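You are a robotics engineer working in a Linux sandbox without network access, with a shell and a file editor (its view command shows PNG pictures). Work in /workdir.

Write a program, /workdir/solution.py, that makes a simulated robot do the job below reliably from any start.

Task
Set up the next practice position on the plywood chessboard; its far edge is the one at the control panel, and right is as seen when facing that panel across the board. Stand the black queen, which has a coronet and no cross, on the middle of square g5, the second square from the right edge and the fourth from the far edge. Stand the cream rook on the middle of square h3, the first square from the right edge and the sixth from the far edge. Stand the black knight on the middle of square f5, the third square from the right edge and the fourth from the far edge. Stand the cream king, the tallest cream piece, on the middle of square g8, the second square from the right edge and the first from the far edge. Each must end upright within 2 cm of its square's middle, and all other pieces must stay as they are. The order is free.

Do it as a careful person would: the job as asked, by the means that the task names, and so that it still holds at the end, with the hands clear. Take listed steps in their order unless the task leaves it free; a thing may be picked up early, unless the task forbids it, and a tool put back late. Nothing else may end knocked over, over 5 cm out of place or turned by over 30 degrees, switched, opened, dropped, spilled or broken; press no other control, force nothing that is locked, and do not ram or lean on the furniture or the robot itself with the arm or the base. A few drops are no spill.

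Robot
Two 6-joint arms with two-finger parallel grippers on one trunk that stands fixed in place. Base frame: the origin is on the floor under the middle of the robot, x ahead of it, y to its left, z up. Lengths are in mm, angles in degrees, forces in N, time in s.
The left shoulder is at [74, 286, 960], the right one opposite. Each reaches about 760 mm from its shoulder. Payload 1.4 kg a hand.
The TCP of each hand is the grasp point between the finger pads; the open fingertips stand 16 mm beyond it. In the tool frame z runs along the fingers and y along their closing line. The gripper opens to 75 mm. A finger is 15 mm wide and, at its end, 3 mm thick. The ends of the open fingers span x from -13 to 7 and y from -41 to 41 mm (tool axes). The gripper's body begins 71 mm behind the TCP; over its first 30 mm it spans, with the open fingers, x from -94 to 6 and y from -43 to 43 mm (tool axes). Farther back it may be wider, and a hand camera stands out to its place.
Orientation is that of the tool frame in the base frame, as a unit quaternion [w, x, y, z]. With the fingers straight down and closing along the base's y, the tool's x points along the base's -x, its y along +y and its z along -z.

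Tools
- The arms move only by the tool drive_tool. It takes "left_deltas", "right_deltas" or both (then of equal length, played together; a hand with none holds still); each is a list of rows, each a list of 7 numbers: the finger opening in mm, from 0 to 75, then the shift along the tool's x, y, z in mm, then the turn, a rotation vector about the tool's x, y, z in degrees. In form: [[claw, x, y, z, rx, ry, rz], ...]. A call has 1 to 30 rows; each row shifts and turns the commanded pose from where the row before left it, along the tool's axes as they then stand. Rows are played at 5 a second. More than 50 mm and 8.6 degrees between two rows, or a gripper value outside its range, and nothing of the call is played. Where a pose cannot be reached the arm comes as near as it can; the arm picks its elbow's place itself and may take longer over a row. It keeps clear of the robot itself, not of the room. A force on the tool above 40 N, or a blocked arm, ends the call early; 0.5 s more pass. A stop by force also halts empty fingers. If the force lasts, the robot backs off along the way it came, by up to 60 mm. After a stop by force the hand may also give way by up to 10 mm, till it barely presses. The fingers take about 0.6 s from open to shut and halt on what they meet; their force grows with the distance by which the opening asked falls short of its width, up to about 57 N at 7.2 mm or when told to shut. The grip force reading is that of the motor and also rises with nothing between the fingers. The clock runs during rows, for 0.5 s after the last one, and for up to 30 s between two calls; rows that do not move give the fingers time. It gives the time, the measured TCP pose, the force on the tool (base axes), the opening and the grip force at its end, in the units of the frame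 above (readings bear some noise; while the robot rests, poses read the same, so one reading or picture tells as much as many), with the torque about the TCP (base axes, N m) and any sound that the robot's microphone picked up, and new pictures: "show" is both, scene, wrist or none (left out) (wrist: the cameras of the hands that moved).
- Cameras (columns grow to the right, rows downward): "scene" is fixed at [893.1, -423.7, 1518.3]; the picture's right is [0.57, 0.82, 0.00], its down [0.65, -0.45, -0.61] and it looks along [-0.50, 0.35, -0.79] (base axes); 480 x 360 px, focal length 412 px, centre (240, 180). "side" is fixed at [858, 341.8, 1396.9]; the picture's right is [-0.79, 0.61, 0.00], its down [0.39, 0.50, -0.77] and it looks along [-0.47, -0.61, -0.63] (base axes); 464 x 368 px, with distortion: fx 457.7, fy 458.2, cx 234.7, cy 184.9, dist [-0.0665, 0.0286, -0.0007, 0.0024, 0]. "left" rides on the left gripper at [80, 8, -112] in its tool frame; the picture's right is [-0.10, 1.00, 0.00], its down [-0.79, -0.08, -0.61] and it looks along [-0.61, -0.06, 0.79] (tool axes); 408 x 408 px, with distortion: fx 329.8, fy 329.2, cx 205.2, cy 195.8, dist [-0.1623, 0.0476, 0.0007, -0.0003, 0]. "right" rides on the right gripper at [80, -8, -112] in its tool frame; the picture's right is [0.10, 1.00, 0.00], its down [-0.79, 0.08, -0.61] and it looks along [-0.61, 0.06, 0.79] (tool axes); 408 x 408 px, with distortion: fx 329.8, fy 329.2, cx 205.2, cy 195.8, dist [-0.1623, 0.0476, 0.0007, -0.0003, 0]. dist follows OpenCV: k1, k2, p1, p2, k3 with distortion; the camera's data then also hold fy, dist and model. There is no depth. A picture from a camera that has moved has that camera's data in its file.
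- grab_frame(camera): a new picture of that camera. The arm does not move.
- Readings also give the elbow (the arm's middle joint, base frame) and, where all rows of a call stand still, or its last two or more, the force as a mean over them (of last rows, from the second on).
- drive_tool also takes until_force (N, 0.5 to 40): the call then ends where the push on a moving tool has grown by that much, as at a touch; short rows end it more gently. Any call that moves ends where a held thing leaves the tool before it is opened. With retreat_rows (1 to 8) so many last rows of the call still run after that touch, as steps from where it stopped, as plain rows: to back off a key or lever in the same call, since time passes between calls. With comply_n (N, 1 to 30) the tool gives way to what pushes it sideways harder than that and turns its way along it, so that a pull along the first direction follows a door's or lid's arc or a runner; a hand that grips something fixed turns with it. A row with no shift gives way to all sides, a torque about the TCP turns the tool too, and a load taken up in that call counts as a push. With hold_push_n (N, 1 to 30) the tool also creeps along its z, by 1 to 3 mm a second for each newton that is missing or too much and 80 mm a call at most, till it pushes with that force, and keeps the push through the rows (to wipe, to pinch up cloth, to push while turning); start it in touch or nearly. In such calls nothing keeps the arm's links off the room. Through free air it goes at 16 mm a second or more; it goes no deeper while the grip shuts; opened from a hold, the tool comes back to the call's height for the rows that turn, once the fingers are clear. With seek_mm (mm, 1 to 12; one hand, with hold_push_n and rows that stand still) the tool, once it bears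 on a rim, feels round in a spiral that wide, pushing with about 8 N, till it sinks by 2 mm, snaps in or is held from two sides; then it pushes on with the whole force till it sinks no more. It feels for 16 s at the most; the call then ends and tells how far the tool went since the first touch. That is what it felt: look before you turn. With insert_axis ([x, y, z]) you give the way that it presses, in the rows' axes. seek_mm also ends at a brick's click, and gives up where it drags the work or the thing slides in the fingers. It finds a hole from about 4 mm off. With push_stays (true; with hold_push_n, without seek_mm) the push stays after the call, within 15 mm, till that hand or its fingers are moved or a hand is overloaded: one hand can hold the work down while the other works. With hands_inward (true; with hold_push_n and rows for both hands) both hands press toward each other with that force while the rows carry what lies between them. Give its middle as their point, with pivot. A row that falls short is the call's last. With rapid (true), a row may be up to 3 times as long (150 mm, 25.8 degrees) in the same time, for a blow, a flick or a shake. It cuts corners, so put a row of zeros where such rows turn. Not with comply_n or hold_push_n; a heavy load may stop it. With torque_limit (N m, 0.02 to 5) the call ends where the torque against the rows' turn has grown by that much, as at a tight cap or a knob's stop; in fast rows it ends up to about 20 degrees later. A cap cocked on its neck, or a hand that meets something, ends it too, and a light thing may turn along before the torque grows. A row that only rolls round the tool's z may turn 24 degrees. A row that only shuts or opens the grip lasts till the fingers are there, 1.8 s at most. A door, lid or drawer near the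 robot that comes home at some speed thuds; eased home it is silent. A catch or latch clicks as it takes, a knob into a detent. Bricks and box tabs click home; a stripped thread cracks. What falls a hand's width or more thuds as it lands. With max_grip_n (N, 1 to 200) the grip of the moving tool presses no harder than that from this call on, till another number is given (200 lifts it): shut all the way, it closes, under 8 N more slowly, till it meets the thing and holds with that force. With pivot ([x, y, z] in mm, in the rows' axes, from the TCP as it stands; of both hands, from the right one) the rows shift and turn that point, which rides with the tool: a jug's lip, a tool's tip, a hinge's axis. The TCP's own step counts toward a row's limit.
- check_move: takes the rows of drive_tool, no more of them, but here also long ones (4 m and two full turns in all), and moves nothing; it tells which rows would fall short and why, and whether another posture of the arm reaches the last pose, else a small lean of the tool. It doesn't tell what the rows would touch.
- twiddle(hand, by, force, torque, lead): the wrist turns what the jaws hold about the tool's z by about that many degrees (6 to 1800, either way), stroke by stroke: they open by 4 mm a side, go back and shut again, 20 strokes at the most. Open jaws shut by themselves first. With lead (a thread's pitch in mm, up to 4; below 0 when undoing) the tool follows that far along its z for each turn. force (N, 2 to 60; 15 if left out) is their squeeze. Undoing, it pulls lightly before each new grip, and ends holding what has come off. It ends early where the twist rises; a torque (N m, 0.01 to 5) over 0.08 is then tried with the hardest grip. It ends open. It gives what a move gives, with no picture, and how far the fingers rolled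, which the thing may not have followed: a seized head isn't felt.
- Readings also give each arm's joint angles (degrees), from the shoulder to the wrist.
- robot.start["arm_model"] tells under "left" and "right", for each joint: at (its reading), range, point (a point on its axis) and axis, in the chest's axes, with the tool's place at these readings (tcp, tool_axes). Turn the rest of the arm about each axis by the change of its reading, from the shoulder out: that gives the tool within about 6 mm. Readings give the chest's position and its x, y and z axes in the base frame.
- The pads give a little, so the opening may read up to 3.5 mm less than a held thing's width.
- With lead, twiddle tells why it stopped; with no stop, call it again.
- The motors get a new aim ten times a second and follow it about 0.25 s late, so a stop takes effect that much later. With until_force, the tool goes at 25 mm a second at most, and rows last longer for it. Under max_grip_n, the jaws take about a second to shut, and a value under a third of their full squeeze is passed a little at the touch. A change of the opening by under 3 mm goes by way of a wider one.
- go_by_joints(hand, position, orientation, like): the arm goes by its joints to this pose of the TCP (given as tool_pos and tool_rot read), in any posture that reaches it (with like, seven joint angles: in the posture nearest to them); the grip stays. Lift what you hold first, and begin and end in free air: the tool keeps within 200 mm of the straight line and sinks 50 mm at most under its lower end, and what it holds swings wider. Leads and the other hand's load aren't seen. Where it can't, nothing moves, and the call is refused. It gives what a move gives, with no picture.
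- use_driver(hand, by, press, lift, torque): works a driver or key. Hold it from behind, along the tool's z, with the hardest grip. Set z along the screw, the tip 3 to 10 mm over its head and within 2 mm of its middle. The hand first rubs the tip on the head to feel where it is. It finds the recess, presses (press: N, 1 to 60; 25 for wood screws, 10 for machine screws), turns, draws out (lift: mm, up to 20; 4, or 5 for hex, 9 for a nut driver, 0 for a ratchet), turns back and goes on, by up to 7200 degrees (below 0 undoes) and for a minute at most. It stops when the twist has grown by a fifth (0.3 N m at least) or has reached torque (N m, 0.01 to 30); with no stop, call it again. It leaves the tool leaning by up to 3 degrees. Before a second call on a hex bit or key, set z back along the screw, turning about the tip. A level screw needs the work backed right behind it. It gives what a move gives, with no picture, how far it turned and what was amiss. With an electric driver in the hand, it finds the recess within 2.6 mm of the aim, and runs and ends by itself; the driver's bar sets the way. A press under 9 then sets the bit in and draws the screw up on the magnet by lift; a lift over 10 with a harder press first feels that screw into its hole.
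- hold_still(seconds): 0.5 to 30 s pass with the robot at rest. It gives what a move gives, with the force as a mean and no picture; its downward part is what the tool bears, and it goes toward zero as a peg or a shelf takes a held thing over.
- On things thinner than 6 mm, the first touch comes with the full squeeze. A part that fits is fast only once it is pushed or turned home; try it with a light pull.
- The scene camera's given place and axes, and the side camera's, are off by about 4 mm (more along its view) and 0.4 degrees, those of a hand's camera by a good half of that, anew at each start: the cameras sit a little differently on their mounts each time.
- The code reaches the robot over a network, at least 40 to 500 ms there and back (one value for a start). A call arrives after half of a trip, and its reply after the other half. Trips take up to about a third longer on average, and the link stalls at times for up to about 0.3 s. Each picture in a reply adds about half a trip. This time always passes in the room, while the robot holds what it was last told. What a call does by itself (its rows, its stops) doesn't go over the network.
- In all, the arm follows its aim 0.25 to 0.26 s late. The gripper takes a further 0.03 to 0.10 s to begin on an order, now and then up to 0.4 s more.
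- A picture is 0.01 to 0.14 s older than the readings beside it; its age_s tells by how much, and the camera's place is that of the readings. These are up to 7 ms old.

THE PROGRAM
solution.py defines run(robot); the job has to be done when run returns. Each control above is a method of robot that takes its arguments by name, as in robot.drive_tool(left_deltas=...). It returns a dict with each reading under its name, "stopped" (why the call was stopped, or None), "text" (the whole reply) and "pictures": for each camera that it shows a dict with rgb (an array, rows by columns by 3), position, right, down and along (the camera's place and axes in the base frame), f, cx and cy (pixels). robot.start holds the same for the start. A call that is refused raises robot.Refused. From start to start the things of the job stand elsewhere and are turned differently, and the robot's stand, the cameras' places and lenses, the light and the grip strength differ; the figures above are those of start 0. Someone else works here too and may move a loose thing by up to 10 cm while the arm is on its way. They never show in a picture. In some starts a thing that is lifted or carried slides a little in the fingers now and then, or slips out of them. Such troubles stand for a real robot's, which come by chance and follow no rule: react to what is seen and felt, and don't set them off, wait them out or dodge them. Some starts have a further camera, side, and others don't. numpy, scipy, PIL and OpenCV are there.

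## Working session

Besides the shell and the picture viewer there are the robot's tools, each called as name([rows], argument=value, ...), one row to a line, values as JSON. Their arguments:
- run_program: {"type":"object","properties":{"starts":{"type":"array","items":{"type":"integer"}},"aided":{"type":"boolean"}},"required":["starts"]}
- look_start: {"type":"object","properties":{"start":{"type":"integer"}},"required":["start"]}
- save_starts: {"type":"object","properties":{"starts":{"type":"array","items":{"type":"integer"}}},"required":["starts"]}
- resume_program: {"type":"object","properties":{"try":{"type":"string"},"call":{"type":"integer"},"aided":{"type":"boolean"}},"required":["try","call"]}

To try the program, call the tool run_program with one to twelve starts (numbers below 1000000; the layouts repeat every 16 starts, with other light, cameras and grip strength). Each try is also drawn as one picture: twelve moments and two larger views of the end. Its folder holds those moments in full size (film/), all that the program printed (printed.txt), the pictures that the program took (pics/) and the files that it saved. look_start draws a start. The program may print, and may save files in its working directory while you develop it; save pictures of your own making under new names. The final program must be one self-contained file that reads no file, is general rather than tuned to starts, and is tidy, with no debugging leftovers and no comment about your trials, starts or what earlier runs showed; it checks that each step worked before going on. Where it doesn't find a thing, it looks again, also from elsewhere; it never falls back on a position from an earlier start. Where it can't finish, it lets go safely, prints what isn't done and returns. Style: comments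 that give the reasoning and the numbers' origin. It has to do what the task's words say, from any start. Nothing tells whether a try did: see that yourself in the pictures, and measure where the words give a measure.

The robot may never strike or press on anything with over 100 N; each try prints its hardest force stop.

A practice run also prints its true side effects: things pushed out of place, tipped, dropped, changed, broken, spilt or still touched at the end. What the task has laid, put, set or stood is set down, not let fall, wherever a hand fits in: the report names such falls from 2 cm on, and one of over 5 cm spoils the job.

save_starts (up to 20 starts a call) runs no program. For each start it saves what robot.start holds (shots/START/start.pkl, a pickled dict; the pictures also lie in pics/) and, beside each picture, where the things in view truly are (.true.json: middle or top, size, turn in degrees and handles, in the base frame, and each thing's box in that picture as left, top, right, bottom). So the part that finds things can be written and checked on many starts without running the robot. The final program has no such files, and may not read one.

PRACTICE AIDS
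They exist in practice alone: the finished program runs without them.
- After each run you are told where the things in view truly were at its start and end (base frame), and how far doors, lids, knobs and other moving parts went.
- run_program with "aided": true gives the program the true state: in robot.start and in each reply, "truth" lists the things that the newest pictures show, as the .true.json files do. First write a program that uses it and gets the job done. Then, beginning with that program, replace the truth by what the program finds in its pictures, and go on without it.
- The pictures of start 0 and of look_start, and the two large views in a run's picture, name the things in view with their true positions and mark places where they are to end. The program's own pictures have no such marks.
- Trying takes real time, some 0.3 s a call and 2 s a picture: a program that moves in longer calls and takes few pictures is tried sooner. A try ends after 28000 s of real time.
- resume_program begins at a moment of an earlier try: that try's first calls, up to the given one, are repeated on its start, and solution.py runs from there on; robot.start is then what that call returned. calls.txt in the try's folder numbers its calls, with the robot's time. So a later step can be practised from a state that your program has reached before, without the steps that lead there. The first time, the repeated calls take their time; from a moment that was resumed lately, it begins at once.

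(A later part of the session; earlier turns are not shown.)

```bash
cd /workdir && cat parts/20_pieces.py
```

```text
# ---------------------------------------------------------------- pieces

# The set's turned outlines as (height, radius), measured in close pictures.
PROFILES = {
    "pawn": [(0, 12.5), (5, 12.5), (8, 9.5), (12, 7.5), (16, 4.6), (24, 3.2), (25, 7.2), (27, 7.2),
             (29, 3.6), (33, 6), (37, 6.9), (41, 5.5), (44, 1.5)],
    "rook": [(0, 14), (6, 14), (9, 11), (12, 10.5), (14, 8.5), (36, 7), (38, 8.7), (53, 9.7)],
    "knight": [(0, 14.5), (6, 14.5), (10, 11.5)],
    "bishop": [(0, 14), (7, 14), (10, 10), (13, 9.5), (16, 7), (22, 4.8), (33, 3.5), (35, 9.5), (37, 9.5),
               (39, 5), (43, 6.5), (48, 7), (53, 5.5), (60, 2), (63, 3.1), (66, 1.5)],
    "queen": [(0, 16), (7, 16), (11, 11.5), (14, 11), (19, 7.5), (26, 5.2), (43, 4), (45, 10.5), (47, 10.5),
              (52, 5.3), (58, 5.6), (67, 9), (69, 8.5), (71, 2.5), (76, 2)],
    "king": [(0, 16.5), (8, 16.5), (12, 12), (15, 11.5), (21, 7.5), (29, 5.3), (47, 4.3), (49, 11), (51, 11),
             (56, 5.6), (62, 6), (70, 8.7), (72, 8), (75, 2.5), (79, 3.5), (83, 3.5), (86, 2)],
}
# The knight's flat neck and head, facing +x: (height, back, front, half thickness).
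HORSE = [(9, -10, 11, 8.5), (18, -14, 13, 8), (24, -13, 11, 7.5), (32, -14, 5, 5.5), (35, -13, 17, 5),
         (42, -12, 16, 4.5), (50, -8, 7, 5), (59, -1, 3, 4)]


def build_slabs(kind):
    """A piece as a stack of convex slabs, each given by points on its rim."""
    angles = np.linspace(0, 2 * np.pi, 16, endpoint=False)
    rings = [np.c_[r * np.cos(angles), r * np.sin(angles), np.full(16, z)] for z, r in PROFILES[kind]]
    slabs = [np.r_[low, high] for low, high in zip(rings, rings[1:])]
    if kind == "knight":
        rings = [np.tile([(x, y, z) for x in (back, front) for y in (-half, half)], (4, 1))
                 for z, back, front, half in HORSE]
        slabs += [np.r_[low, high] for low, high in zip(rings, rings[1:])]
    return np.array(slabs, float)


SLABS = {kind: build_slabs(kind) for kind in PROFILES}


class Piece:
    """A chessman; its pose has its origin in the middle of its foot."""

    def __init__(self, colour, kind, pose):
        self.colour, self.kind, self.pose = colour, kind, pose
        self.height = SLABS[kind][..., 2].max()
        self.radius = PROFILES[kind][0][1]
        self.middle = pose.apply(UP * self.height / 2)
        self.upright = pose.R[2, 2] > 0.94
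        self.outlines = {}

    def __str__(self):
        return f"{self.colour} {self.kind}"

    def at(self, pose):
        return Piece(self.colour, self.kind, pose)

    def points(self):
        return self.pose.apply(SLABS[self.kind])

    def outline(self, view):
        """(corner, coverage of the pixels from there on) in a view, or None."""
        if view.number not in self.outlines:
            self.outlines[view.number] = draw_outline(view.camera, self.points())
        return self.outlines[view.number]


def draw_outline(camera, slabs):
    local = camera.local(slabs)
    if local[..., 2].min() < 25:
        return None
    uv = camera.pixels(local)
    low, high = np.floor(uv.min((0, 1))).astype(int) - 1, np.ceil(uv.max((0, 1))).astype(int) + 2
    if (high < 0).any() or (low >= camera.shape[::-1]).any():
        return None
    # Drawn three times as fine and averaged, for edges finer than a pixel.
    fine = np.zeros(tuple(3 * (high - low)[::-1]), np.uint8)
    for slab in np.rint(((uv - low) * 3 + 1) * 16).astype(np.int32):
        cv2.fillConvexPoly(fine, cv2.convexHull(slab), 255, shift=4)
    return low, cv2.resize(fine, tuple(high - low), interpolation=cv2.INTER_AREA).astype(np.float32) / 255


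def overlap(corner_a, shape_a, corner_b, shape_b):
    """Slices into two image patches for the part they share, or None."""
    left, top = max(corner_a[0], corner_b[0]), max(corner_a[1], corner_b[1])
    right = min(corner_a[0] + shape_a[1], corner_b[0] + shape_b[1])
    bottom = min(corner_a[1] + shape_a[0], corner_b[1] + shape_b[0])
    if left >= right or top >= bottom:
        return None
    return [np.s_[top - c[1]:bottom - c[1], left - c[0]:right - c[0]] for c in (corner_a, corner_b)]


def soft_step(value, middle, width):
    return np.clip(0.5 + (value - middle) / width, 0, 1).astype(np.float32)


class View:
    """A picture with its true pose, and for each pixel how much more it looks
    like a black or a cream piece than like bare wood (-1 to 1).

    Only pixels with the deck behind them count: against the dark table a black
    piece does not show. `hidden` marks what the robot or the panel covers, and
    `known` are the pieces thought to be there, which are not taken for wood."""

    numbers = itertools.count()

    def __init__(self, camera, hidden, known):
        self.camera, self.number = camera, next(View.numbers)
        ground = camera.ground(np.dstack(np.mgrid[:camera.shape[0], :camera.shape[1]][::-1]), DECK_Z)
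        self.valid = (np.abs(ground).max(-1) < HALF_DECK - 6) & ~hidden
        self.evidence = {colour: np.zeros(camera.shape, np.float32) for colour in ("black", "cream")}
        open_ground = self.valid & (self.cover(known, 5) < 0.1)
        if open_ground.sum() < 1500:
            self.valid[:] = False
            return
        # The median takes out the holes. Light and tint drift over the board, so
        # bare wood is described by smooth fits that disregard what stands out.
        grey = np.log(cv2.medianBlur(brightness(camera.rgb), 3) + 3)
        yellow = cv2.medianBlur(yellowness(camera.rgb), 3)
        x, y = (ground / HALF_DECK).clip(-1, 1).transpose(2, 0, 1)
        terms = np.dstack([np.ones_like(x), x, y, x * x, x * y, y * y])
        bare = open_ground & (grey > np.percentile(grey[open_ground], 80) - 0.6)
        shade = grey - smooth_fit(terms, grey, bare, 0.12)
        bare = open_ground & (shade > -0.45)
        on_field = (np.abs(ground).max(-1) < HALF_FIELD)
        tint = yellow - smooth_fit(np.dstack([terms, on_field]), yellow, bare, 0.025)
        # Black pieces have about a quarter of the wood's brightness and are less yellow;
        # deep shadows have two fifths and stay yellow. These count for nothing.
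        dim = soft_step(-shade, 0.72, 0.4)
        black = dim * cv2.dilate(soft_step(-shade - 1.5 * tint, 1.15, 0.3), np.ones((3, 3), np.uint8))
        cream = soft_step(tint, 0.08, 0.1) * (1 - dim)
        wood = 1 - dim - cream
        self.evidence = {"black": (black - wood) * self.valid, "cream": (cream - wood) * self.valid}

    def cover(self, pieces, grow=1):
        """How far each pixel is covered by some pieces, grown to squares of `grow` pixels."""
        cover = np.zeros(self.camera.shape, np.float32)
        for corner, drawn in filter(None, (piece.outline(self) for piece in pieces)):
            shared = overlap((0, 0), cover.shape, corner, drawn.shape)
            if shared:
                cover[shared[0]] = np.maximum(cover[shared[0]], drawn[shared[1]])
        return cv2.dilate(cover, np.ones((grow, grow), np.uint8))

    def distance(self, piece):
        return np.linalg.norm(piece.middle - self.camera.pose.p)

    def pixel_worth(self, piece):
        """Square mm of a piece per pixel, counted less in coarse pictures."""
        size = self.distance(piece) / self.camera.focal[0]
        return size ** 2 * min(1.0, 0.8 / size)

    def gain(self, piece, others, corner, shape):
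        """For a patch of pixels: how much better each is explained if `piece`
        covers it, and whether it could be seen there, given the other pieces."""
        own, behind, free = (np.zeros(shape, np.float32) for _ in range(3))
        shared = overlap(corner, shape, (0, 0), self.camera.shape)
        if shared is None:
            return own, free
        own[shared[0]], free[shared[0]] = self.evidence[piece.colour][shared[1]], self.valid[shared[1]]
        near = [(other, other.outline(self)) for other in others]
        near = [(self.distance(other), other, overlap(corner, shape, drawn[0], drawn[1].shape), drawn[1])
                for other, drawn in near if drawn and overlap(corner, shape, drawn[0], drawn[1].shape)]
        depth = self.distance(piece)
        for distance, other, (here, there), cover in sorted(near, key=lambda item: -item[0]):
            if distance < depth:
                free[here] *= 1 - cover[there]
            else:
                theirs = np.zeros(shape, np.float32)
                theirs[shared[0]] = self.evidence[other.colour][shared[1]]
                behind[here] += cover[there] * (theirs[here] - behind[here])
        return (own - behind) * free, free

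    def support(self, piece, others):
        """(gain, visible area) of a piece in this view, in square mm."""
        drawn = piece.outline(self)
        if drawn is None:
            return np.zeros(2)
        maps = self.gain(piece, others, drawn[0], drawn[1].shape)
        return np.array([(m * drawn[1]).sum() for m in maps]) * self.pixel_worth(piece)


def smooth_fit(terms, values, use, scale):
    """Robust least-squares fit of an image by some terms, over the pixels `use`."""
    rows, target = terms[use][::7], values[use][::7]
    weight, ridge = np.ones(len(rows)), 1e-4 * len(rows) * np.diag([0.0] + [1.0] * (rows.shape[1] - 1))
    for _ in range(8):
        factors = np.linalg.solve((rows.T * weight) @ rows + ridge, (rows.T * weight) @ target)
        weight = 1 / (1 + ((target - rows @ factors) / scale) ** 2)
    return terms @ factors


def support(piece, others, views):
    return sum(view.support(piece, others) for view in views)


def slide_to_fit(piece, others, views, reach, axes=np.eye(3)[:2]):
    """Shift a piece by up to `reach` along `axes` to where it explains most.

    Over a few mm an outline only shifts in the picture, so one correlation for
    each view rates all the places. Returns the gain and the shifted piece."""
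    steps = np.linspace(-reach, reach, 21)
    shifts = np.array(list(itertools.product(steps, repeat=len(axes)))) @ axes
    total = -1e-3 * (shifts ** 2).sum(1)
    for view in views:
        drawn = piece.outline(view)
        if drawn is not None:
            centre = piece.pose.apply(UP * piece.height / 3)
            moves = view.camera.project(centre + shifts) - view.camera.project(centre)
            margin = min(int(np.abs(moves).max()) + 2, 60)
            gain, _ = view.gain(piece, others, drawn[0] - margin, tuple(np.add(drawn[1].shape, 2 * margin)))
            rating = cv2.matchTemplate(gain, drawn[1], cv2.TM_CCORR)
            total = total + sample(rating, moves + margin) * view.pixel_worth(piece)
    return total.max(), piece.at(piece.pose.shifted(shifts[total.argmax()]))


def refine(piece, others, views, identify):
    """Best place for an upright piece and, with `identify`, its best kind."""
    headings = range(0, 360, 30)
    trials = [piece]
    if identify:
        trials = [Piece(piece.colour, kind, Pose(piece.pose.p, about_z(heading)))
                  for kind in PROFILES for heading in (headings if kind == "knight" else [0])]
        trials = sorted(trials, key=lambda trial: -support(trial, others, views)[0])[:4]
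    piece = max((slide_to_fit(trial, others, views, 7) for trial in trials), key=lambda fit: fit[0])[1]
    if piece.kind == "knight":
        piece = max((piece.at(piece.pose.nudged(np.radians([0, 0, by, 0, 0, 0]))) for by in (0, -8, 8, -16, 16)),
                    key=lambda trial: support(trial, others, views)[0])
    return slide_to_fit(piece, others, views, 2.5)[1]


def unexplained(pieces, views):
    """Places where several views show a piece's colour that no known piece
    accounts for, as (strength, colour, place), the strongest first."""
    cell = 3.0
    plan = np.dstack(np.meshgrid(*[np.arange(-HALF_DECK + 10, HALF_DECK - 10, cell)] * 2, indexing="ij"))
    column = np.array([np.dstack([plan, np.full(plan.shape[:2], z)]) for z in (3, 9, 17, 28)])
    totals, seen = {"black": 0.0, "cream": 0.0}, 0.0
    for view in views:
        free = view.valid * (1 - view.cover(pieces))
        uv = view.camera.project(column)
        seen = seen + sample(free, uv).mean(0)
        for colour in totals:
            # Bare wood in one view outweighs the colour in another, which may belong to a neighbour.
            left = view.evidence[colour] * free
            totals[colour] = totals[colour] + sample(np.minimum(left, 2 * left), uv).mean(0)
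    found = []
    for colour, total in totals.items():
        strength = ndimage.gaussian_filter(total / (seen + 1), 0.7)
        peaks = (strength == ndimage.maximum_filter(strength, 7)) & (strength > 0.15) & (seen > 1)
        found += [(s, colour, np.r_[xy, 0.0]) for s, xy in zip(strength[peaks], plan[peaks])]
    return sorted(found, key=lambda item: -item[0])


def is_real(piece, others, views):
    """A piece must explain a good part of its outline, seen from two sides."""
    seen = np.array([view.support(piece, others) for view in views])
    gain, area = seen.sum(0)
    return gain > 0.22 * area and gain > 200 and (seen[:, 0] > 40).sum() >= 2


def crowded(piece, others):
    return any(other.upright and np.linalg.norm(piece.pose.p - other.pose.p) < piece.radius + other.radius - 4
               for other in others)


def map_pieces(known, views):
    """The pieces that explain the views, starting from those known before."""
    pieces = list(known)
    for _ in range(4):
        changed = False
        for _, colour, place in unexplained(pieces, views):
            piece = Piece(colour, "pawn", Pose(place))
            if not crowded(piece, pieces) and support(piece, pieces, views)[0] > 0:
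                piece = refine(piece, pieces, views, True)
                if not crowded(piece, pieces) and is_real(piece, pieces, views):
                    pieces.append(piece)
                    changed = True
        for old in list(pieces):
            pieces.remove(old)
            gain, area = support(old, pieces, views)
            new = old if area < 300 else refine(old, pieces, views, changed or gain < 0.5 * area)
            # What these views hardly show stays as it was known.
            if area < 300 or is_real(new, pieces, views):
                pieces.append(new)
            changed |= new not in pieces or new.kind != old.kind
        if not changed:
            break
    return pieces


WITHIN_REACH = 70.0  # the hand gets no farther across the board than file c


def surprise(pieces, views):
    """What some views show within the hand's reach that is not on the map, or None."""
    for piece in pieces:
        gain, area = support(piece, [other for other in pieces if other is not piece], views)
        if piece.pose.p[0] < WITHIN_REACH and area > 200 and gain < -0.4 * area:
            return f"the {piece} is no longer where it was"
    for strength, colour, place in unexplained(pieces, views):
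        piece = Piece(colour, "pawn", Pose(place))
        if strength > 0.35 and place[0] < WITHIN_REACH and not crowded(piece, pieces):
            if is_real(refine(piece, pieces, views, False), pieces, views):
                return f"something {colour} has turned up on the board"
    return None
```

```bash
cd /workdir && cat parts/30_hand.py parts/40_plan.py
```

```text
# ---------------------------------------------------------------- the hand's shape

# Sections of a finger as (tool z, lowest tool x, thickness). The side that faces
# the camera is flat at x = 7; the rest was triangulated in the hand's pictures.
FINGER = [(16, -8, 3), (0, -13, 5), (-12, -20, 7), (-35, -40, 16), (-54, -65, 24), (-74, -94, 24)]
FINGER_FLAT = 7.0
WIDE_OPEN = 75.0


def hand_solids(width):
    """Fingers, gripper body and wrist in the tool frame, each as eight corners."""
    solids = []
    for side in (-1, 1):
        rings = [np.array([(x, side * y, z) for x in (low, FINGER_FLAT) for y in (width / 2, width / 2 + thick)])
                 for z, low, thick in FINGER]
        solids += [np.r_[a, b] for a, b in zip(rings, rings[1:])]
    rack = max(45.0, width / 2 + 24)
    return solids + [box_corners((-94, -rack, -101), (7, rack, -62)), box_corners((-78, -34, -135), (-10, 34, -101)),
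                     box_corners((-118, -40, -270), (-8, 40, -135))]


def camera_solids(mount):
    """The hand camera's 22 mm cube behind its lens, and its stalk to the wrist."""
    cube = mount.apply(box_corners((-11, -11, -22), (11, 11, 0)))
    section = box_corners((0, -4, -4), (0, 4, 4))[:4]
    return [cube, np.r_[section + cube.mean(0), section + (-10, mount.p[1], -125)]]


def skin(solids):
    """Points on the faces of eight-cornered solids, closer together on small ones."""
    points = []
    for solid in solids:
        corners = solid.reshape(2, 2, 2, 3)
        lengths = np.array([np.linalg.norm(np.diff(corners, axis=k), axis=-1).max() for k in range(3)])
        counts = np.ceil(lengths / np.clip(np.median(lengths) / 4, 5, 20)).astype(int) + 1
        shares = [np.c_[np.linspace(1, 0, n), np.linspace(0, 1, n)] for n in counts]
        outer = np.ones(counts, bool)
        outer[1:-1, 1:-1, 1:-1] = False
        points.append(np.einsum("ia,jb,kc,abcd->ijkd", *shares, corners)[outer])
    return np.concatenate(points)


def hand_pose(place, yaw, tilt):
    """Fingers tilted forward from straight down, toward the heading `yaw`, and
    closing along a level line. The camera then trails under the wrist."""
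    return Pose(place, about_z(yaw) @ turn([0, -np.radians(tilt), 0]) @ np.diag([-1.0, 1, -1]))


def tool_reading(reply, hand):
    return Pose(reply[f"{hand}_tool_pos"], Rotation.from_quat(np.roll(reply[f"{hand}_tool_rot"], -1)).as_matrix())


def robot_solids(reply):
    """Both hands and forearms in the base frame, as far as they can hide the board."""
    solids = []
    for hand in ("left", "right"):
        tool = tool_reading(reply, hand)
        solids += [tool.apply(solid) for solid in hand_solids(reply[f"{hand}_width"])]
        solids.append(tool.apply(box_corners((-10, -20, -135), (100, 20, -100))))
        joints = (tool.apply(np.array([-60.0, 0, -190])), np.array(reply[f"{hand}_elbow"]))
        solids.append(np.concatenate([box_corners(joint - 65, joint + 65) for joint in joints]))
    return solids


# ---------------------------------------------------------------- the arm

def stacked(poses):
    return np.array([pose.p for pose in poses]), np.array([pose.R for pose in poses])


class Kinematics:
    """One arm's given joint model in the board frame, for many poses at once."""

    def __init__(self, start, hand, from_base):
        model = start["arm_model"][hand]
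        chest = from_base @ Pose(start["chest position"], np.transpose(start["chest axes"]))
        lengths = np.linalg.norm(model["axis"], axis=1)
        self.joints = np.flatnonzero(lengths > 0.5)  # the list holds one dummy
        self.rest = np.array(model["at"])[self.joints]
        self.points = chest.apply(np.array(model["point"])[self.joints])
        self.axes = np.array(model["axis"])[self.joints] / lengths[self.joints, None] @ chest.R.T
        self.tool = chest @ Pose(model["tcp"], np.transpose(model["tool_axes"]))
        # Room for corrections: 5 degrees at every stop. The model's arm is straight
        # with the elbow at 14 degrees; 34 keeps 8 mm of reach in hand.
        self.low, self.high = (np.array(model["range"])[self.joints] + (5, -5)).T
        self.low[2] = 34.0

    def forward(self, angles):
        """Places, axes and Jacobians (twist per radian) for rows of joint angles."""
        R, shift = np.tile(np.eye(3), (len(angles), 1, 1)), np.zeros((len(angles), 3))
        points, axes = [], []
        for point, axis, by in zip(self.points, self.axes, np.radians(angles - self.rest).T):
            points.append(R @ point + shift)
            axes.append(R @ axis)
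            K = cross_matrix(axis)
            R = R @ (np.eye(3) + np.sin(by)[:, None, None] * K + (1 - np.cos(by))[:, None, None] * (K @ K))
            shift = points[-1] - R @ point
        place, points, axes = R @ self.tool.p + shift, np.stack(points, 2), np.stack(axes, 2)
        return place, R @ self.tool.R, np.concatenate([axes, np.cross(axes, place[..., None] - points, axis=1)], 1)

    def poses(self, angles):
        return [Pose(p, R) for p, R in zip(*self.forward(np.array(angles))[:2])]

    def inverse(self, places, axes):
        """Joint angles for poses, and the degrees to spare (negative: out of reach)."""
        angles = np.tile(self.rest, (len(places), 1))
        weight = np.r_[[200.0] * 3, [1.0] * 3]  # a radian counts as 200 mm
        for _ in range(14):
            place, R, slope = self.forward(angles)
            miss = np.c_[np.cross(R, axes, axis=1).sum(2) / 2, places - place] * weight
            slope = slope * weight[:, None]
            across = slope.transpose(0, 2, 1)
            step = np.degrees(np.linalg.solve(across @ slope + 100 * np.eye(6), across @ miss[..., None]))[..., 0]
            angles = angles + step / np.maximum(1, np.abs(step).max(1, keepdims=True) / 20)
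            angles = angles.clip(self.low - 15, self.high + 15)
        return angles, np.minimum(angles - self.low, self.high - angles).min(1) - np.linalg.norm(miss, axis=1)


class HandError:
    """The twist from the hand as read to the true hand, learnt from pictures.

    A Gaussian process: linear terms for a hand that sits askew, joints that are
    off or sag, and a board that is off, plus a small term that is local to a posture."""

    def __init__(self, kinematics):
        self.kinematics = kinematics
        self.angles, self.terms = np.zeros((0, 6)), np.zeros((0, 20))
        self.twists, self.noise = np.zeros(0), np.zeros((0, 0))

    def linear_terms(self, angles):
        """Effect of each term at one standard deviation. The hand's figures follow
        from the stated 2 to 6 degrees, the board's from the fixed cameras' errors."""
        terms = []
        for place, R, slope in zip(*self.kinematics.forward(angles)):
            reach = np.linalg.norm((place - self.kinematics.points[0])[:2]) / 600
            terms.append(np.c_[np.kron(np.eye(2), R) @ spread(3.5, 4) ** 0.5, slope * np.radians(0.5),
                               slope[:, 1:3] * np.radians(0.5) * reach, lever(place) @ spread(0.6, 7) ** 0.5])
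        return np.concatenate(terms)

    @staticmethod
    def local_term(a, b):
        return np.kron(np.exp(-(((a[:, None] - b) / 15) ** 2).sum(2) / 2), spread(0.25, 1.5))

    def predict(self, angles):
        """Twists for rows of joint angles, and the covariance of the last."""
        terms = self.linear_terms(angles)
        known = self.terms @ self.terms.T + self.local_term(self.angles, self.angles) + self.noise
        shared = terms @ self.terms.T + self.local_term(angles, self.angles)
        share = np.linalg.solve(known, shared.T).T
        prior = terms[-6:] @ terms[-6:].T + self.local_term(angles[-1:], angles[-1:])
        return (share @ self.twists).reshape(-1, 6), prior - share[-6:] @ shared[-6:].T

    def learn(self, angles, twist, covariance):
        self.angles, self.terms = np.r_[self.angles, angles], np.r_[self.terms, self.linear_terms(angles)]
        self.twists, self.noise = np.r_[self.twists, twist], block_diag(self.noise, covariance + spread(0.12, 0.7))


# Degrees by which friction keeps each joint behind its aim, from the joint
# readings after slow moves both ways. The shoulder's share is 10 mm at the hand.
FRICTION = np.array([0.2, 0.9, 0.35, 0.35, 0.35, 0.4])


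class Arm:
    """Drives one hand to true poses in the board frame."""

    def __init__(self, robot, hand, board):
        self.robot, self.hand, self.from_base = robot, hand, board.inverse()
        self.kinematics = Kinematics(robot.start, hand, self.from_base)
        self.error = HandError(self.kinematics)
        self.mount = tool_reading(robot.start, hand).inverse() @ Camera(robot.start["pictures"][hand]).pose
        self.take(robot.start)
        self.aim = self.angles  # the joint angles last commanded, which the rows start from
        self.sag = np.zeros(6)  # how far each joint hangs under its aim, friction aside
        self.opening = self.width
        self.skin = functools.cache(lambda opening: skin(hand_solids(opening) + camera_solids(self.mount)))

    def take(self, reply):
        self.reply, self.width = reply, reply[f"{self.hand}_width"]
        self.read = self.from_base @ tool_reading(reply, self.hand)
        self.angles = np.array(reply[f"{self.hand}_joint angles"])[self.kinematics.joints]
        self.estimate()

    def estimate(self):
        self.pose = self.read.nudged(self.error.predict(self.angles[None])[0][0])

    def photograph(self):
        """A picture from the resting hand, at its true pose; the hand's error is learnt."""
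        camera = Camera(self.robot.grab_frame(camera=self.hand)["pictures"][self.hand])
        self.read = self.from_base @ camera.pose @ self.mount.inverse()
        self.estimate()
        camera = camera.at(self.pose @ self.mount)
        to_camera = lever(camera.pose.p - self.pose.p)
        doubt = 2 * to_camera @ (self.error.predict(self.angles[None])[1] + spread(0.2, 1.2)) @ to_camera.T
        score, twist, gained = register(camera, doubt, 30000 if np.trace(doubt[3:, 3:]) > 150 else 3000)
        self.sure = score > 7  # fewer holes than this can match by chance
        if self.sure:
            camera = camera.at(camera.pose.nudged(twist))
            self.pose = camera.pose @ self.mount.inverse()
            covariance = np.linalg.inv(to_camera.T @ (gained + np.linalg.inv(4 * doubt)) @ to_camera)
            self.error.learn(self.angles[None], self.read.twist_to(self.pose), covariance)
        note("locate", score=score, twist=twist, doubt=doubt)
        return camera

    def solve(self, places, axes):
        """Joint angles for true poses and the degrees to spare, given the present error."""
        return self.kinematics.inverse(places + self.read.p - self.pose.p, axes @ self.pose.R.T @ self.read.R)

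    def spare(self, poses):
        return self.solve(*stacked(poses))[1] if poses else np.zeros(0)

    def follow(self, poses, **options):
        """Move through true poses, one to a row."""
        twists = self.error.predict(self.solve(*stacked(poses))[0])[0]
        readings = [pose.nudged(-twist) for pose, twist in zip(poses, twists)]
        path = self.kinematics.inverse(*stacked(readings))[0]
        self.turn_joints(path, **options)
        # Single moves scatter and may end on the board, so each teaches only a little.
        self.sag += np.clip(0.1 * (path[-1] - self.angles), -0.05, 0.05)
        note("followed", miss=poses[-1].p - self.pose.p, dq=(path[-1] - self.angles), sag=self.sag.round(2).tolist())

    def turn_joints(self, path, **options):
        """Each joint's aim leads it by its friction, in the sense in which it is to turn.

        Slack is taken up four times as fast as the joint is to move. A joint that
        needs more lead than usual keeps half of the excess, so it gets there in time."""
        lead, aims = np.clip(self.aim - self.angles - self.sag, -2 * FRICTION, 2 * FRICTION), []
        for angles, by in zip(path, np.diff([self.angles, *path], axis=0)):
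            most = np.abs(by) * np.where(lead * np.sign(by) > FRICTION, 0.5, 4)
            lead = lead + np.clip(FRICTION * np.sign(by) - lead, -most, most)
            aims.append(angles + self.sag + lead)
        self.play(aims, **options)

    def play(self, aims, **options):
        """Play joint aims as rows. After a stop the robot drops its aim, so do we."""
        poses = self.kinematics.poses([self.aim, *aims])
        poses = poses[:1] + [pose for a, b in zip(poses, poses[1:]) for pose in a.line_to(b, 45, 8)]
        steps = [a.inverse() @ b for a, b in zip(poses, poses[1:])]
        rows = [[float(v) for v in (self.opening, *step.p, *np.degrees(turn_vector(step.R)))] for step in steps]
        self.aim = aims[-1]
        for i in range(0, len(rows), 30):
            self.take(self.robot.drive_tool(**{f"{self.hand}_deltas": rows[i:i + 30]}, **options))
            note("play", arm=self)
            if self.reply["stopped"] or "out of reach" in self.reply["text"]:
                self.aim = self.angles
                raise Trouble(f"the move was cut short: {self.reply['stopped'] or 'out of reach'}")

    def anchor(self):
        """Rows add to an aim that the robot does not tell; setting it outright makes it known."""
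        aim = self.from_base.inverse() @ self.kinematics.poses([self.aim])[0]
        self.take(self.robot.go_by_joints(hand=self.hand, position=aim.p.tolist(),
                                          orientation=np.roll(Rotation.from_matrix(aim.R).as_quat(), 1).tolist(),
                                          like=self.reply[f"{self.hand}_joint angles"]))

    def settle(self, target, tolerance):
        """Work off what a move has left over. Returns what is still missing, in mm.

        The shoulder only moves in jerks of several mm, so the other joints do most
        of this, even if that leaves the hand a degree or two askew."""
        weight = np.r_[[80.0] * 3, [1.0] * 3]  # a degree of the hand counts as 1.4 mm
        effort = np.diag([0.5, 3, 0.5, 0.5, 0.5, 0.5]) ** 2  # and a degree of each joint as so many
        for _ in range(5):
            miss = self.pose.twist_to(target)
            if np.linalg.norm(miss[3:]) < tolerance:
                break
            slope = np.radians(self.kinematics.forward(self.angles[None])[2][0]) * weight[:, None]
            by = np.linalg.solve(slope.T @ slope + effort, slope.T @ (miss * weight))
            self.turn_joints(self.angles + np.outer([0.4, 0.7, 0.9], by))
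            note("settled", by=by, miss=target.p - self.pose.p)
        return np.linalg.norm(target.p - self.pose.p)

    def grip(self, opening, **options):
        self.opening = opening
        self.play([self.aim] * 3, **options)
# ---------------------------------------------------------------- planning

TALLEST = 86.0  # the king
BESIDE = 80.0  # a drink can on the table reaches 79 mm above the board
FAR = 30.0  # clearances beyond this are all alike
CELL = 2.5


def build_distances(kind, cell=1.5):
    """Distance to a piece on a grid in its own frame, as (lowest corner, cell, grid)."""
    low = np.array([-17 - FAR, -17 - FAR, -FAR])
    x, y, z = np.meshgrid(*[np.arange(a, b, cell) for a, b in zip(low, -low + UP * TALLEST)], indexing="ij")
    inside = np.hypot(x, y) <= np.interp(z, *zip(*PROFILES[kind]), left=-1, right=-1)
    if kind == "knight":
        heights, *edges = zip(*HORSE)
        back, front, half = (np.interp(z, heights, edge, left=0, right=0) for edge in edges)
        inside |= (back < x) & (x < front) & (np.abs(y) < half)
    return low, cell, np.maximum(ndimage.distance_transform_edt(~inside, cell) - cell / 3, 0).astype(np.float32)


DISTANCES = {kind: build_distances(kind) for kind in PROFILES}


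def piece_distance(piece, points):
    low, cell, grid = DISTANCES[piece.kind]
    index = (piece.pose.inverse().apply(points) - low) / cell
    return ndimage.map_coordinates(grid, np.moveaxis(index, -1, 0), order=1, cval=FAR)


def panel_distance(x, y, z):
    return np.sqrt(sum(np.maximum(a - v, v - b).clip(0) ** 2 for v, a, b in zip((x, y, z), *PANEL.tolist())))


class Obstacles:
    """Distance to the pieces and the panel, on a grid. What stands beside the
    deck is not mapped, so all the space there counts as taken up to BESIDE."""

    LOW, HIGH = np.array([-470.0, -470, -5]), np.array([300.0, 420, 320])

    def __init__(self, pieces):
        lines = [np.arange(a, b, CELL, dtype=np.float32) for a, b in zip(self.LOW, self.HIGH)]
        x, y, z = np.meshgrid(*lines, indexing="ij", sparse=True)
        beside = np.hypot((HALF_DECK - np.maximum(np.abs(x), np.abs(y))).clip(0), (z - BESIDE).clip(0))
        self.grid = np.minimum(beside, panel_distance(x, y, z)).clip(0, FAR)
        for piece in pieces:
            points = piece.points().reshape(-1, 3)
            low, high = (np.rint((end - self.LOW) / CELL).astype(int).clip(0)
                         for end in (points.min(0) - FAR, points.max(0) + FAR))
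            window = tuple(map(slice, low, high))
            cells = np.stack(np.meshgrid(*[line[w] for line, w in zip(lines, window)], indexing="ij"), -1)
            self.grid[window] = np.minimum(self.grid[window], piece_distance(piece, cells))

    def clearance(self, points, places):
        """Least distance of a rigid set of points, shifted to each of some places."""
        reach = points + places.min(0)
        points = points[(reach[:, 2] < TALLEST + FAR) | (reach[:, 1] < PANEL[1, 1] + FAR)]
        strides = np.array(self.grid.strides) // self.grid.itemsize
        # Cells are counted from the first place, so that its own rounding does not add.
        cells = np.unique(np.rint((points + places[0] - self.LOW) / CELL).astype(int) @ strides)
        shifts = np.rint((places - places[0]) / CELL).astype(int) @ strides
        return self.grid.take(shifts[:, None] + cells, mode="clip").min(1, initial=FAR)


def headroom(points, pose):
    """Clearance of the hand over all that can stand on the board, and from the panel."""
    points = pose.apply(points)
    return min(points[:, 2].min() - TALLEST, panel_distance(*points.T).min())


def risk(clearance):
    """Cost of passing this close. The hand is known to 2 or 3 mm and held to 3 to 5."""
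    return np.where(clearance < 3.5, np.inf, np.exp((12 - clearance) / 3))


# Heights at which the pads close, each with a cost. The lower grip is the surer;
# the higher keeps the trailing camera farther from the other pieces.
GRIP_HEIGHTS = {"queen": [(52, 0), (60, 0.5)], "king": [(55, 0), (63, 0.5)],
                "rook": [(43, 0), (48, 0.5)], "knight": [(40, 0), (46, 0.5)]}
FINGER_GAP = 10.0  # between a pad and the piece while the fingers pass it
YAWS = np.arange(-70.0, 91, 10)
LIFTS = np.arange(15.0, 106, 15)


class Stand:
    """A way for the open hand to stand round a piece, and its way in from above."""

    def __init__(self, place, yaw, tilt, opening):
        self.yaw, self.tilt, self.opening = yaw, tilt, opening
        self.pose = hand_pose(place, yaw, tilt)
        self.cost, self.hover, self.clearance = np.inf, None, 0.0


def grasp_at(piece, yaw, tilt, height):
    """The hand centred on, and wide enough for, all that the fingers reach down to."""
    points, closing = piece.points().reshape(-1, 3), about_z(yaw)[:, 1]
    across = (points[points[:, 2] > height - 20] - piece.pose.p) @ closing
    place = piece.pose.p + UP * height + closing * (across.max() + across.min()) / 2
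    return Stand(place, yaw, tilt, round(np.ptp(across) + 2 * FINGER_GAP))


def rate_stands(arm, stands, obstacles):
    """Those of some stands that can be reached on a straight way from above
    everything. Far out the arm cannot rise straight up, so the way may slant back."""
    spare = np.minimum(*(arm.spare([stand.pose.shifted(UP * lift) for stand in stands]) for lift in (0, LIFTS[0])))
    reachable = {stand: degrees for stand, degrees in zip(stands, spare) if degrees > 0}
    ways = []
    for stand, degrees in reachable.items():
        # A nearly straight arm holds its height poorly.
        strain = 2 * np.exp(-degrees / 8) + (stand.yaw / 110) ** 2
        points = arm.skin(stand.opening) @ stand.pose.R.T
        lowest = stand.pose.p[2] + points[:, 2].min()
        for slant in (0.0, 0.35, 0.8):
            way = (UP - slant * about_z(stand.yaw)[:, 0]) * (TALLEST + 22 - lowest)
            places = stand.pose.p + np.linspace(0, 1, 16)[:, None] * way
            clearance = min(obstacles.clearance(points, places).min(), lowest - 4)
            if np.isfinite(risk(clearance)):
                ways.append((risk(clearance) + 0.2 * slant + strain, stand, stand.pose.shifted(way), clearance))
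    for (cost, stand, hover, clearance), spare in zip(ways, arm.spare([way[2] for way in ways])):
        if spare > 0 and cost < stand.cost:
            stand.cost, stand.hover, stand.clearance = cost, hover, clearance
    return [stand for stand in reachable if stand.hover]


def grasp_flaws(arm, grasp, piece, others):
    """Cost of others hiding the piece's foot from the hand camera, and of
    missing a knight's flat cheeks."""
    eye = (grasp.pose @ arm.mount).p
    axis = piece.pose.p + np.linspace(2, 30, 5)[:, None] * UP
    rays = eye + (axis[:, None] - eye) * np.linspace(0, 1, 30)[:, None]
    hidden = np.min([piece_distance(other, rays).min(1) for other in others] + [[FAR] * 5], 0) < 6
    askew = piece.pose.R[:, 0] @ grasp.pose.R[:, 1] if piece.kind == "knight" else 0.0
    return 1.5 * hidden.mean() + 7 * askew ** 2


def plan_carry(arm, piece, obstacles, grasp, stands):
    """The cheapest way to carry a held piece to one of some stands: (cost, poses, stand).

    A shortest path over heading, lift and place. Height costs, since a piece that
    comes loose just over the board stays standing; so it goes round others if it can."""
    held = (grasp.pose.inverse() @ piece.pose).apply(SLABS[piece.kind].reshape(-1, 3))
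    points = np.r_[arm.skin(grasp.opening - 2 * FINGER_GAP), held]
    start, step, height = grasp.pose.p, 3 * CELL, grasp.pose.p[2]
    span = 4 * np.rint((np.sort([start, stands[0].pose.p], 0) + [[-80], [80]] - start) / (4 * step))
    lines = [start[k] + step * np.arange(span[0, k], span[1, k] + 1) for k in range(2)]
    spots = np.stack(np.meshgrid(height + LIFTS, *lines, indexing="ij"), -1)[..., [1, 2, 0]]
    shape = (len(YAWS), *spots.shape[:3])

    def carrying(place, yaw):
        """Each 10 mm of lift takes about a degree more of tilt to stay within reach."""
        return hand_pose(place, yaw, grasp.tilt + (place[2] - height - LIFTS[0]) / 10)

    # Reach changes smoothly, so it is solved for every fourth place and spread.
    coarse = spots[:, ::4, ::4]
    cost = np.full(shape, np.inf)
    for k, yaw in enumerate(YAWS):
        axes = np.array([carrying(level[0, 0], yaw).R for level in spots])
        spare = arm.solve(coarse.reshape(-1, 3), axes.repeat(coarse[0].size // 3, 0))[1].reshape(coarse.shape[:3])
        for level, lift in enumerate(LIFTS):
            ok = ndimage.map_coordinates(spare[level], np.indices(shape[2:]) / 4, order=1, mode="nearest") > -2
            if ok.any():
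                clearance = obstacles.clearance(points @ axes[level].T, spots[level][ok])
                # Past the field's edge a loose piece would land on the step.
                off_edge = np.abs(spots[level][ok][:, :2]).max(1) > HALF_FIELD - 8
                cost[k, level][ok] = 1 + min((lift / 25) ** 2, lift / 10) + off_edge + risk(clearance - 2)
    number = np.arange(cost.size).reshape(shape)
    edges = []
    for move, length in (((1, 0, 0, 0), 8), ((0, 1, 0, 0), 15), ((0, 0, 1, 0), step), ((0, 0, 0, 1), step),
                         ((0, 0, 1, 1), 1.41 * step), ((0, 0, 1, -1), 1.41 * step)):
        a, b = (number[tuple(slice(max(0, sign * m), n + min(0, sign * m)) for m, n in zip(move, shape))].ravel()
                for sign in (1, -1))
        weight = (cost.flat[a] + cost.flat[b]) * length / 300  # 150 mm of free way cost 1
        edges.append(np.c_[a, b, weight][np.isfinite(weight)])
    a, b, weight = np.concatenate(edges).T

    def node(stand):
        i, j = (np.abs(lines[k] - stand.pose.p[k]).argmin() for k in range(2))
        return number[np.abs(YAWS - stand.yaw).argmin(), 0, i, j]

    graph = sparse.csr_matrix((weight, (a.astype(int), b.astype(int))), (cost.size,) * 2)
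    totals, before = dijkstra(graph, False, node(grasp), return_predecessors=True)
    stand = min(stands, key=lambda s: totals[node(s)] + s.cost)
    nodes = [node(stand)]
    while before[nodes[-1]] >= 0:
        nodes.append(before[nodes[-1]])
    k, *cell = np.unravel_index(nodes[::-1], shape)
    track = np.c_[spots[tuple(cell)], YAWS[k]]
    track[-1, :2] = stand.pose.p[:2]
    track[1:-1] = (track[:-2] + 2 * track[1:-1] + track[2:]) / 4
    return totals[node(stand)] + stand.cost, [carrying(row[:3], row[3]) for row in track], stand


def way_back(arm, load, others, path):
    """A path just travelled, reversed, as far as the first place with room to set the load down."""
    obstacles, held = Obstacles(others), arm.pose.inverse() @ load.pose
    points = np.r_[arm.skin(round(arm.width) + 12), held.apply(SLABS[load.kind].reshape(-1, 3))]
    for count, pose in enumerate(path[::-1], 1):
        foot = (pose @ held).p
        places = pose.p - np.linspace(0, foot[2], 8)[:, None] * UP
        if np.abs(foot[:2]).max() < HALF_FIELD - 12 and obstacles.clearance(points @ pose.R.T, places).min() > 5:
            break
    return path[::-1][:count]


Plan = collections.namedtuple("Plan", "cost piece goal grasp path stand")


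def plan_move(arm, piece, others, goal):
    """Choose the grasp, the path and the set-down for one piece; the cost is
    infinite if there is no way. The piece stays upright only if the hand keeps
    its tilt, so one tilt has to reach both ends. Farther out takes more tilt."""
    obstacles = Obstacles(others)
    near = [other for other in others if np.linalg.norm(other.pose.p - piece.pose.p) < 150]
    options = []
    for height, extra in GRIP_HEIGHTS[piece.kind]:
        found = []
        for tilt in range(12, 67, 3):
            grasps = rate_stands(arm, [grasp_at(piece, yaw, tilt, height) for yaw in YAWS], obstacles)
            if not grasps:
                continue
            for grasp in grasps:
                grasp.cost += grasp_flaws(arm, grasp, piece, near) + extra + tilt / 10
            grasp = min(grasps, key=lambda stand: stand.cost)
            stands = rate_stands(arm, [Stand(goal + UP * height, yaw, tilt, grasp.opening) for yaw in YAWS], obstacles)
            if stands:
                found.append((grasp.cost + min(stand.cost for stand in stands), grasp, stands))
            if len(found) == 5:
                break
        options += found
    best = Plan(np.inf, piece, goal, None, None, None)
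    for least, grasp, stands in sorted(options, key=lambda option: option[0]):
        if least + 5 < best.cost:  # not worth searching for a gain smaller than a long carry's cost
            cost, path, stand = plan_carry(arm, piece, obstacles, grasp, stands)
            if grasp.cost + cost < best.cost:
                best = Plan(grasp.cost + cost, piece, goal, grasp, path, stand)
    return best
```

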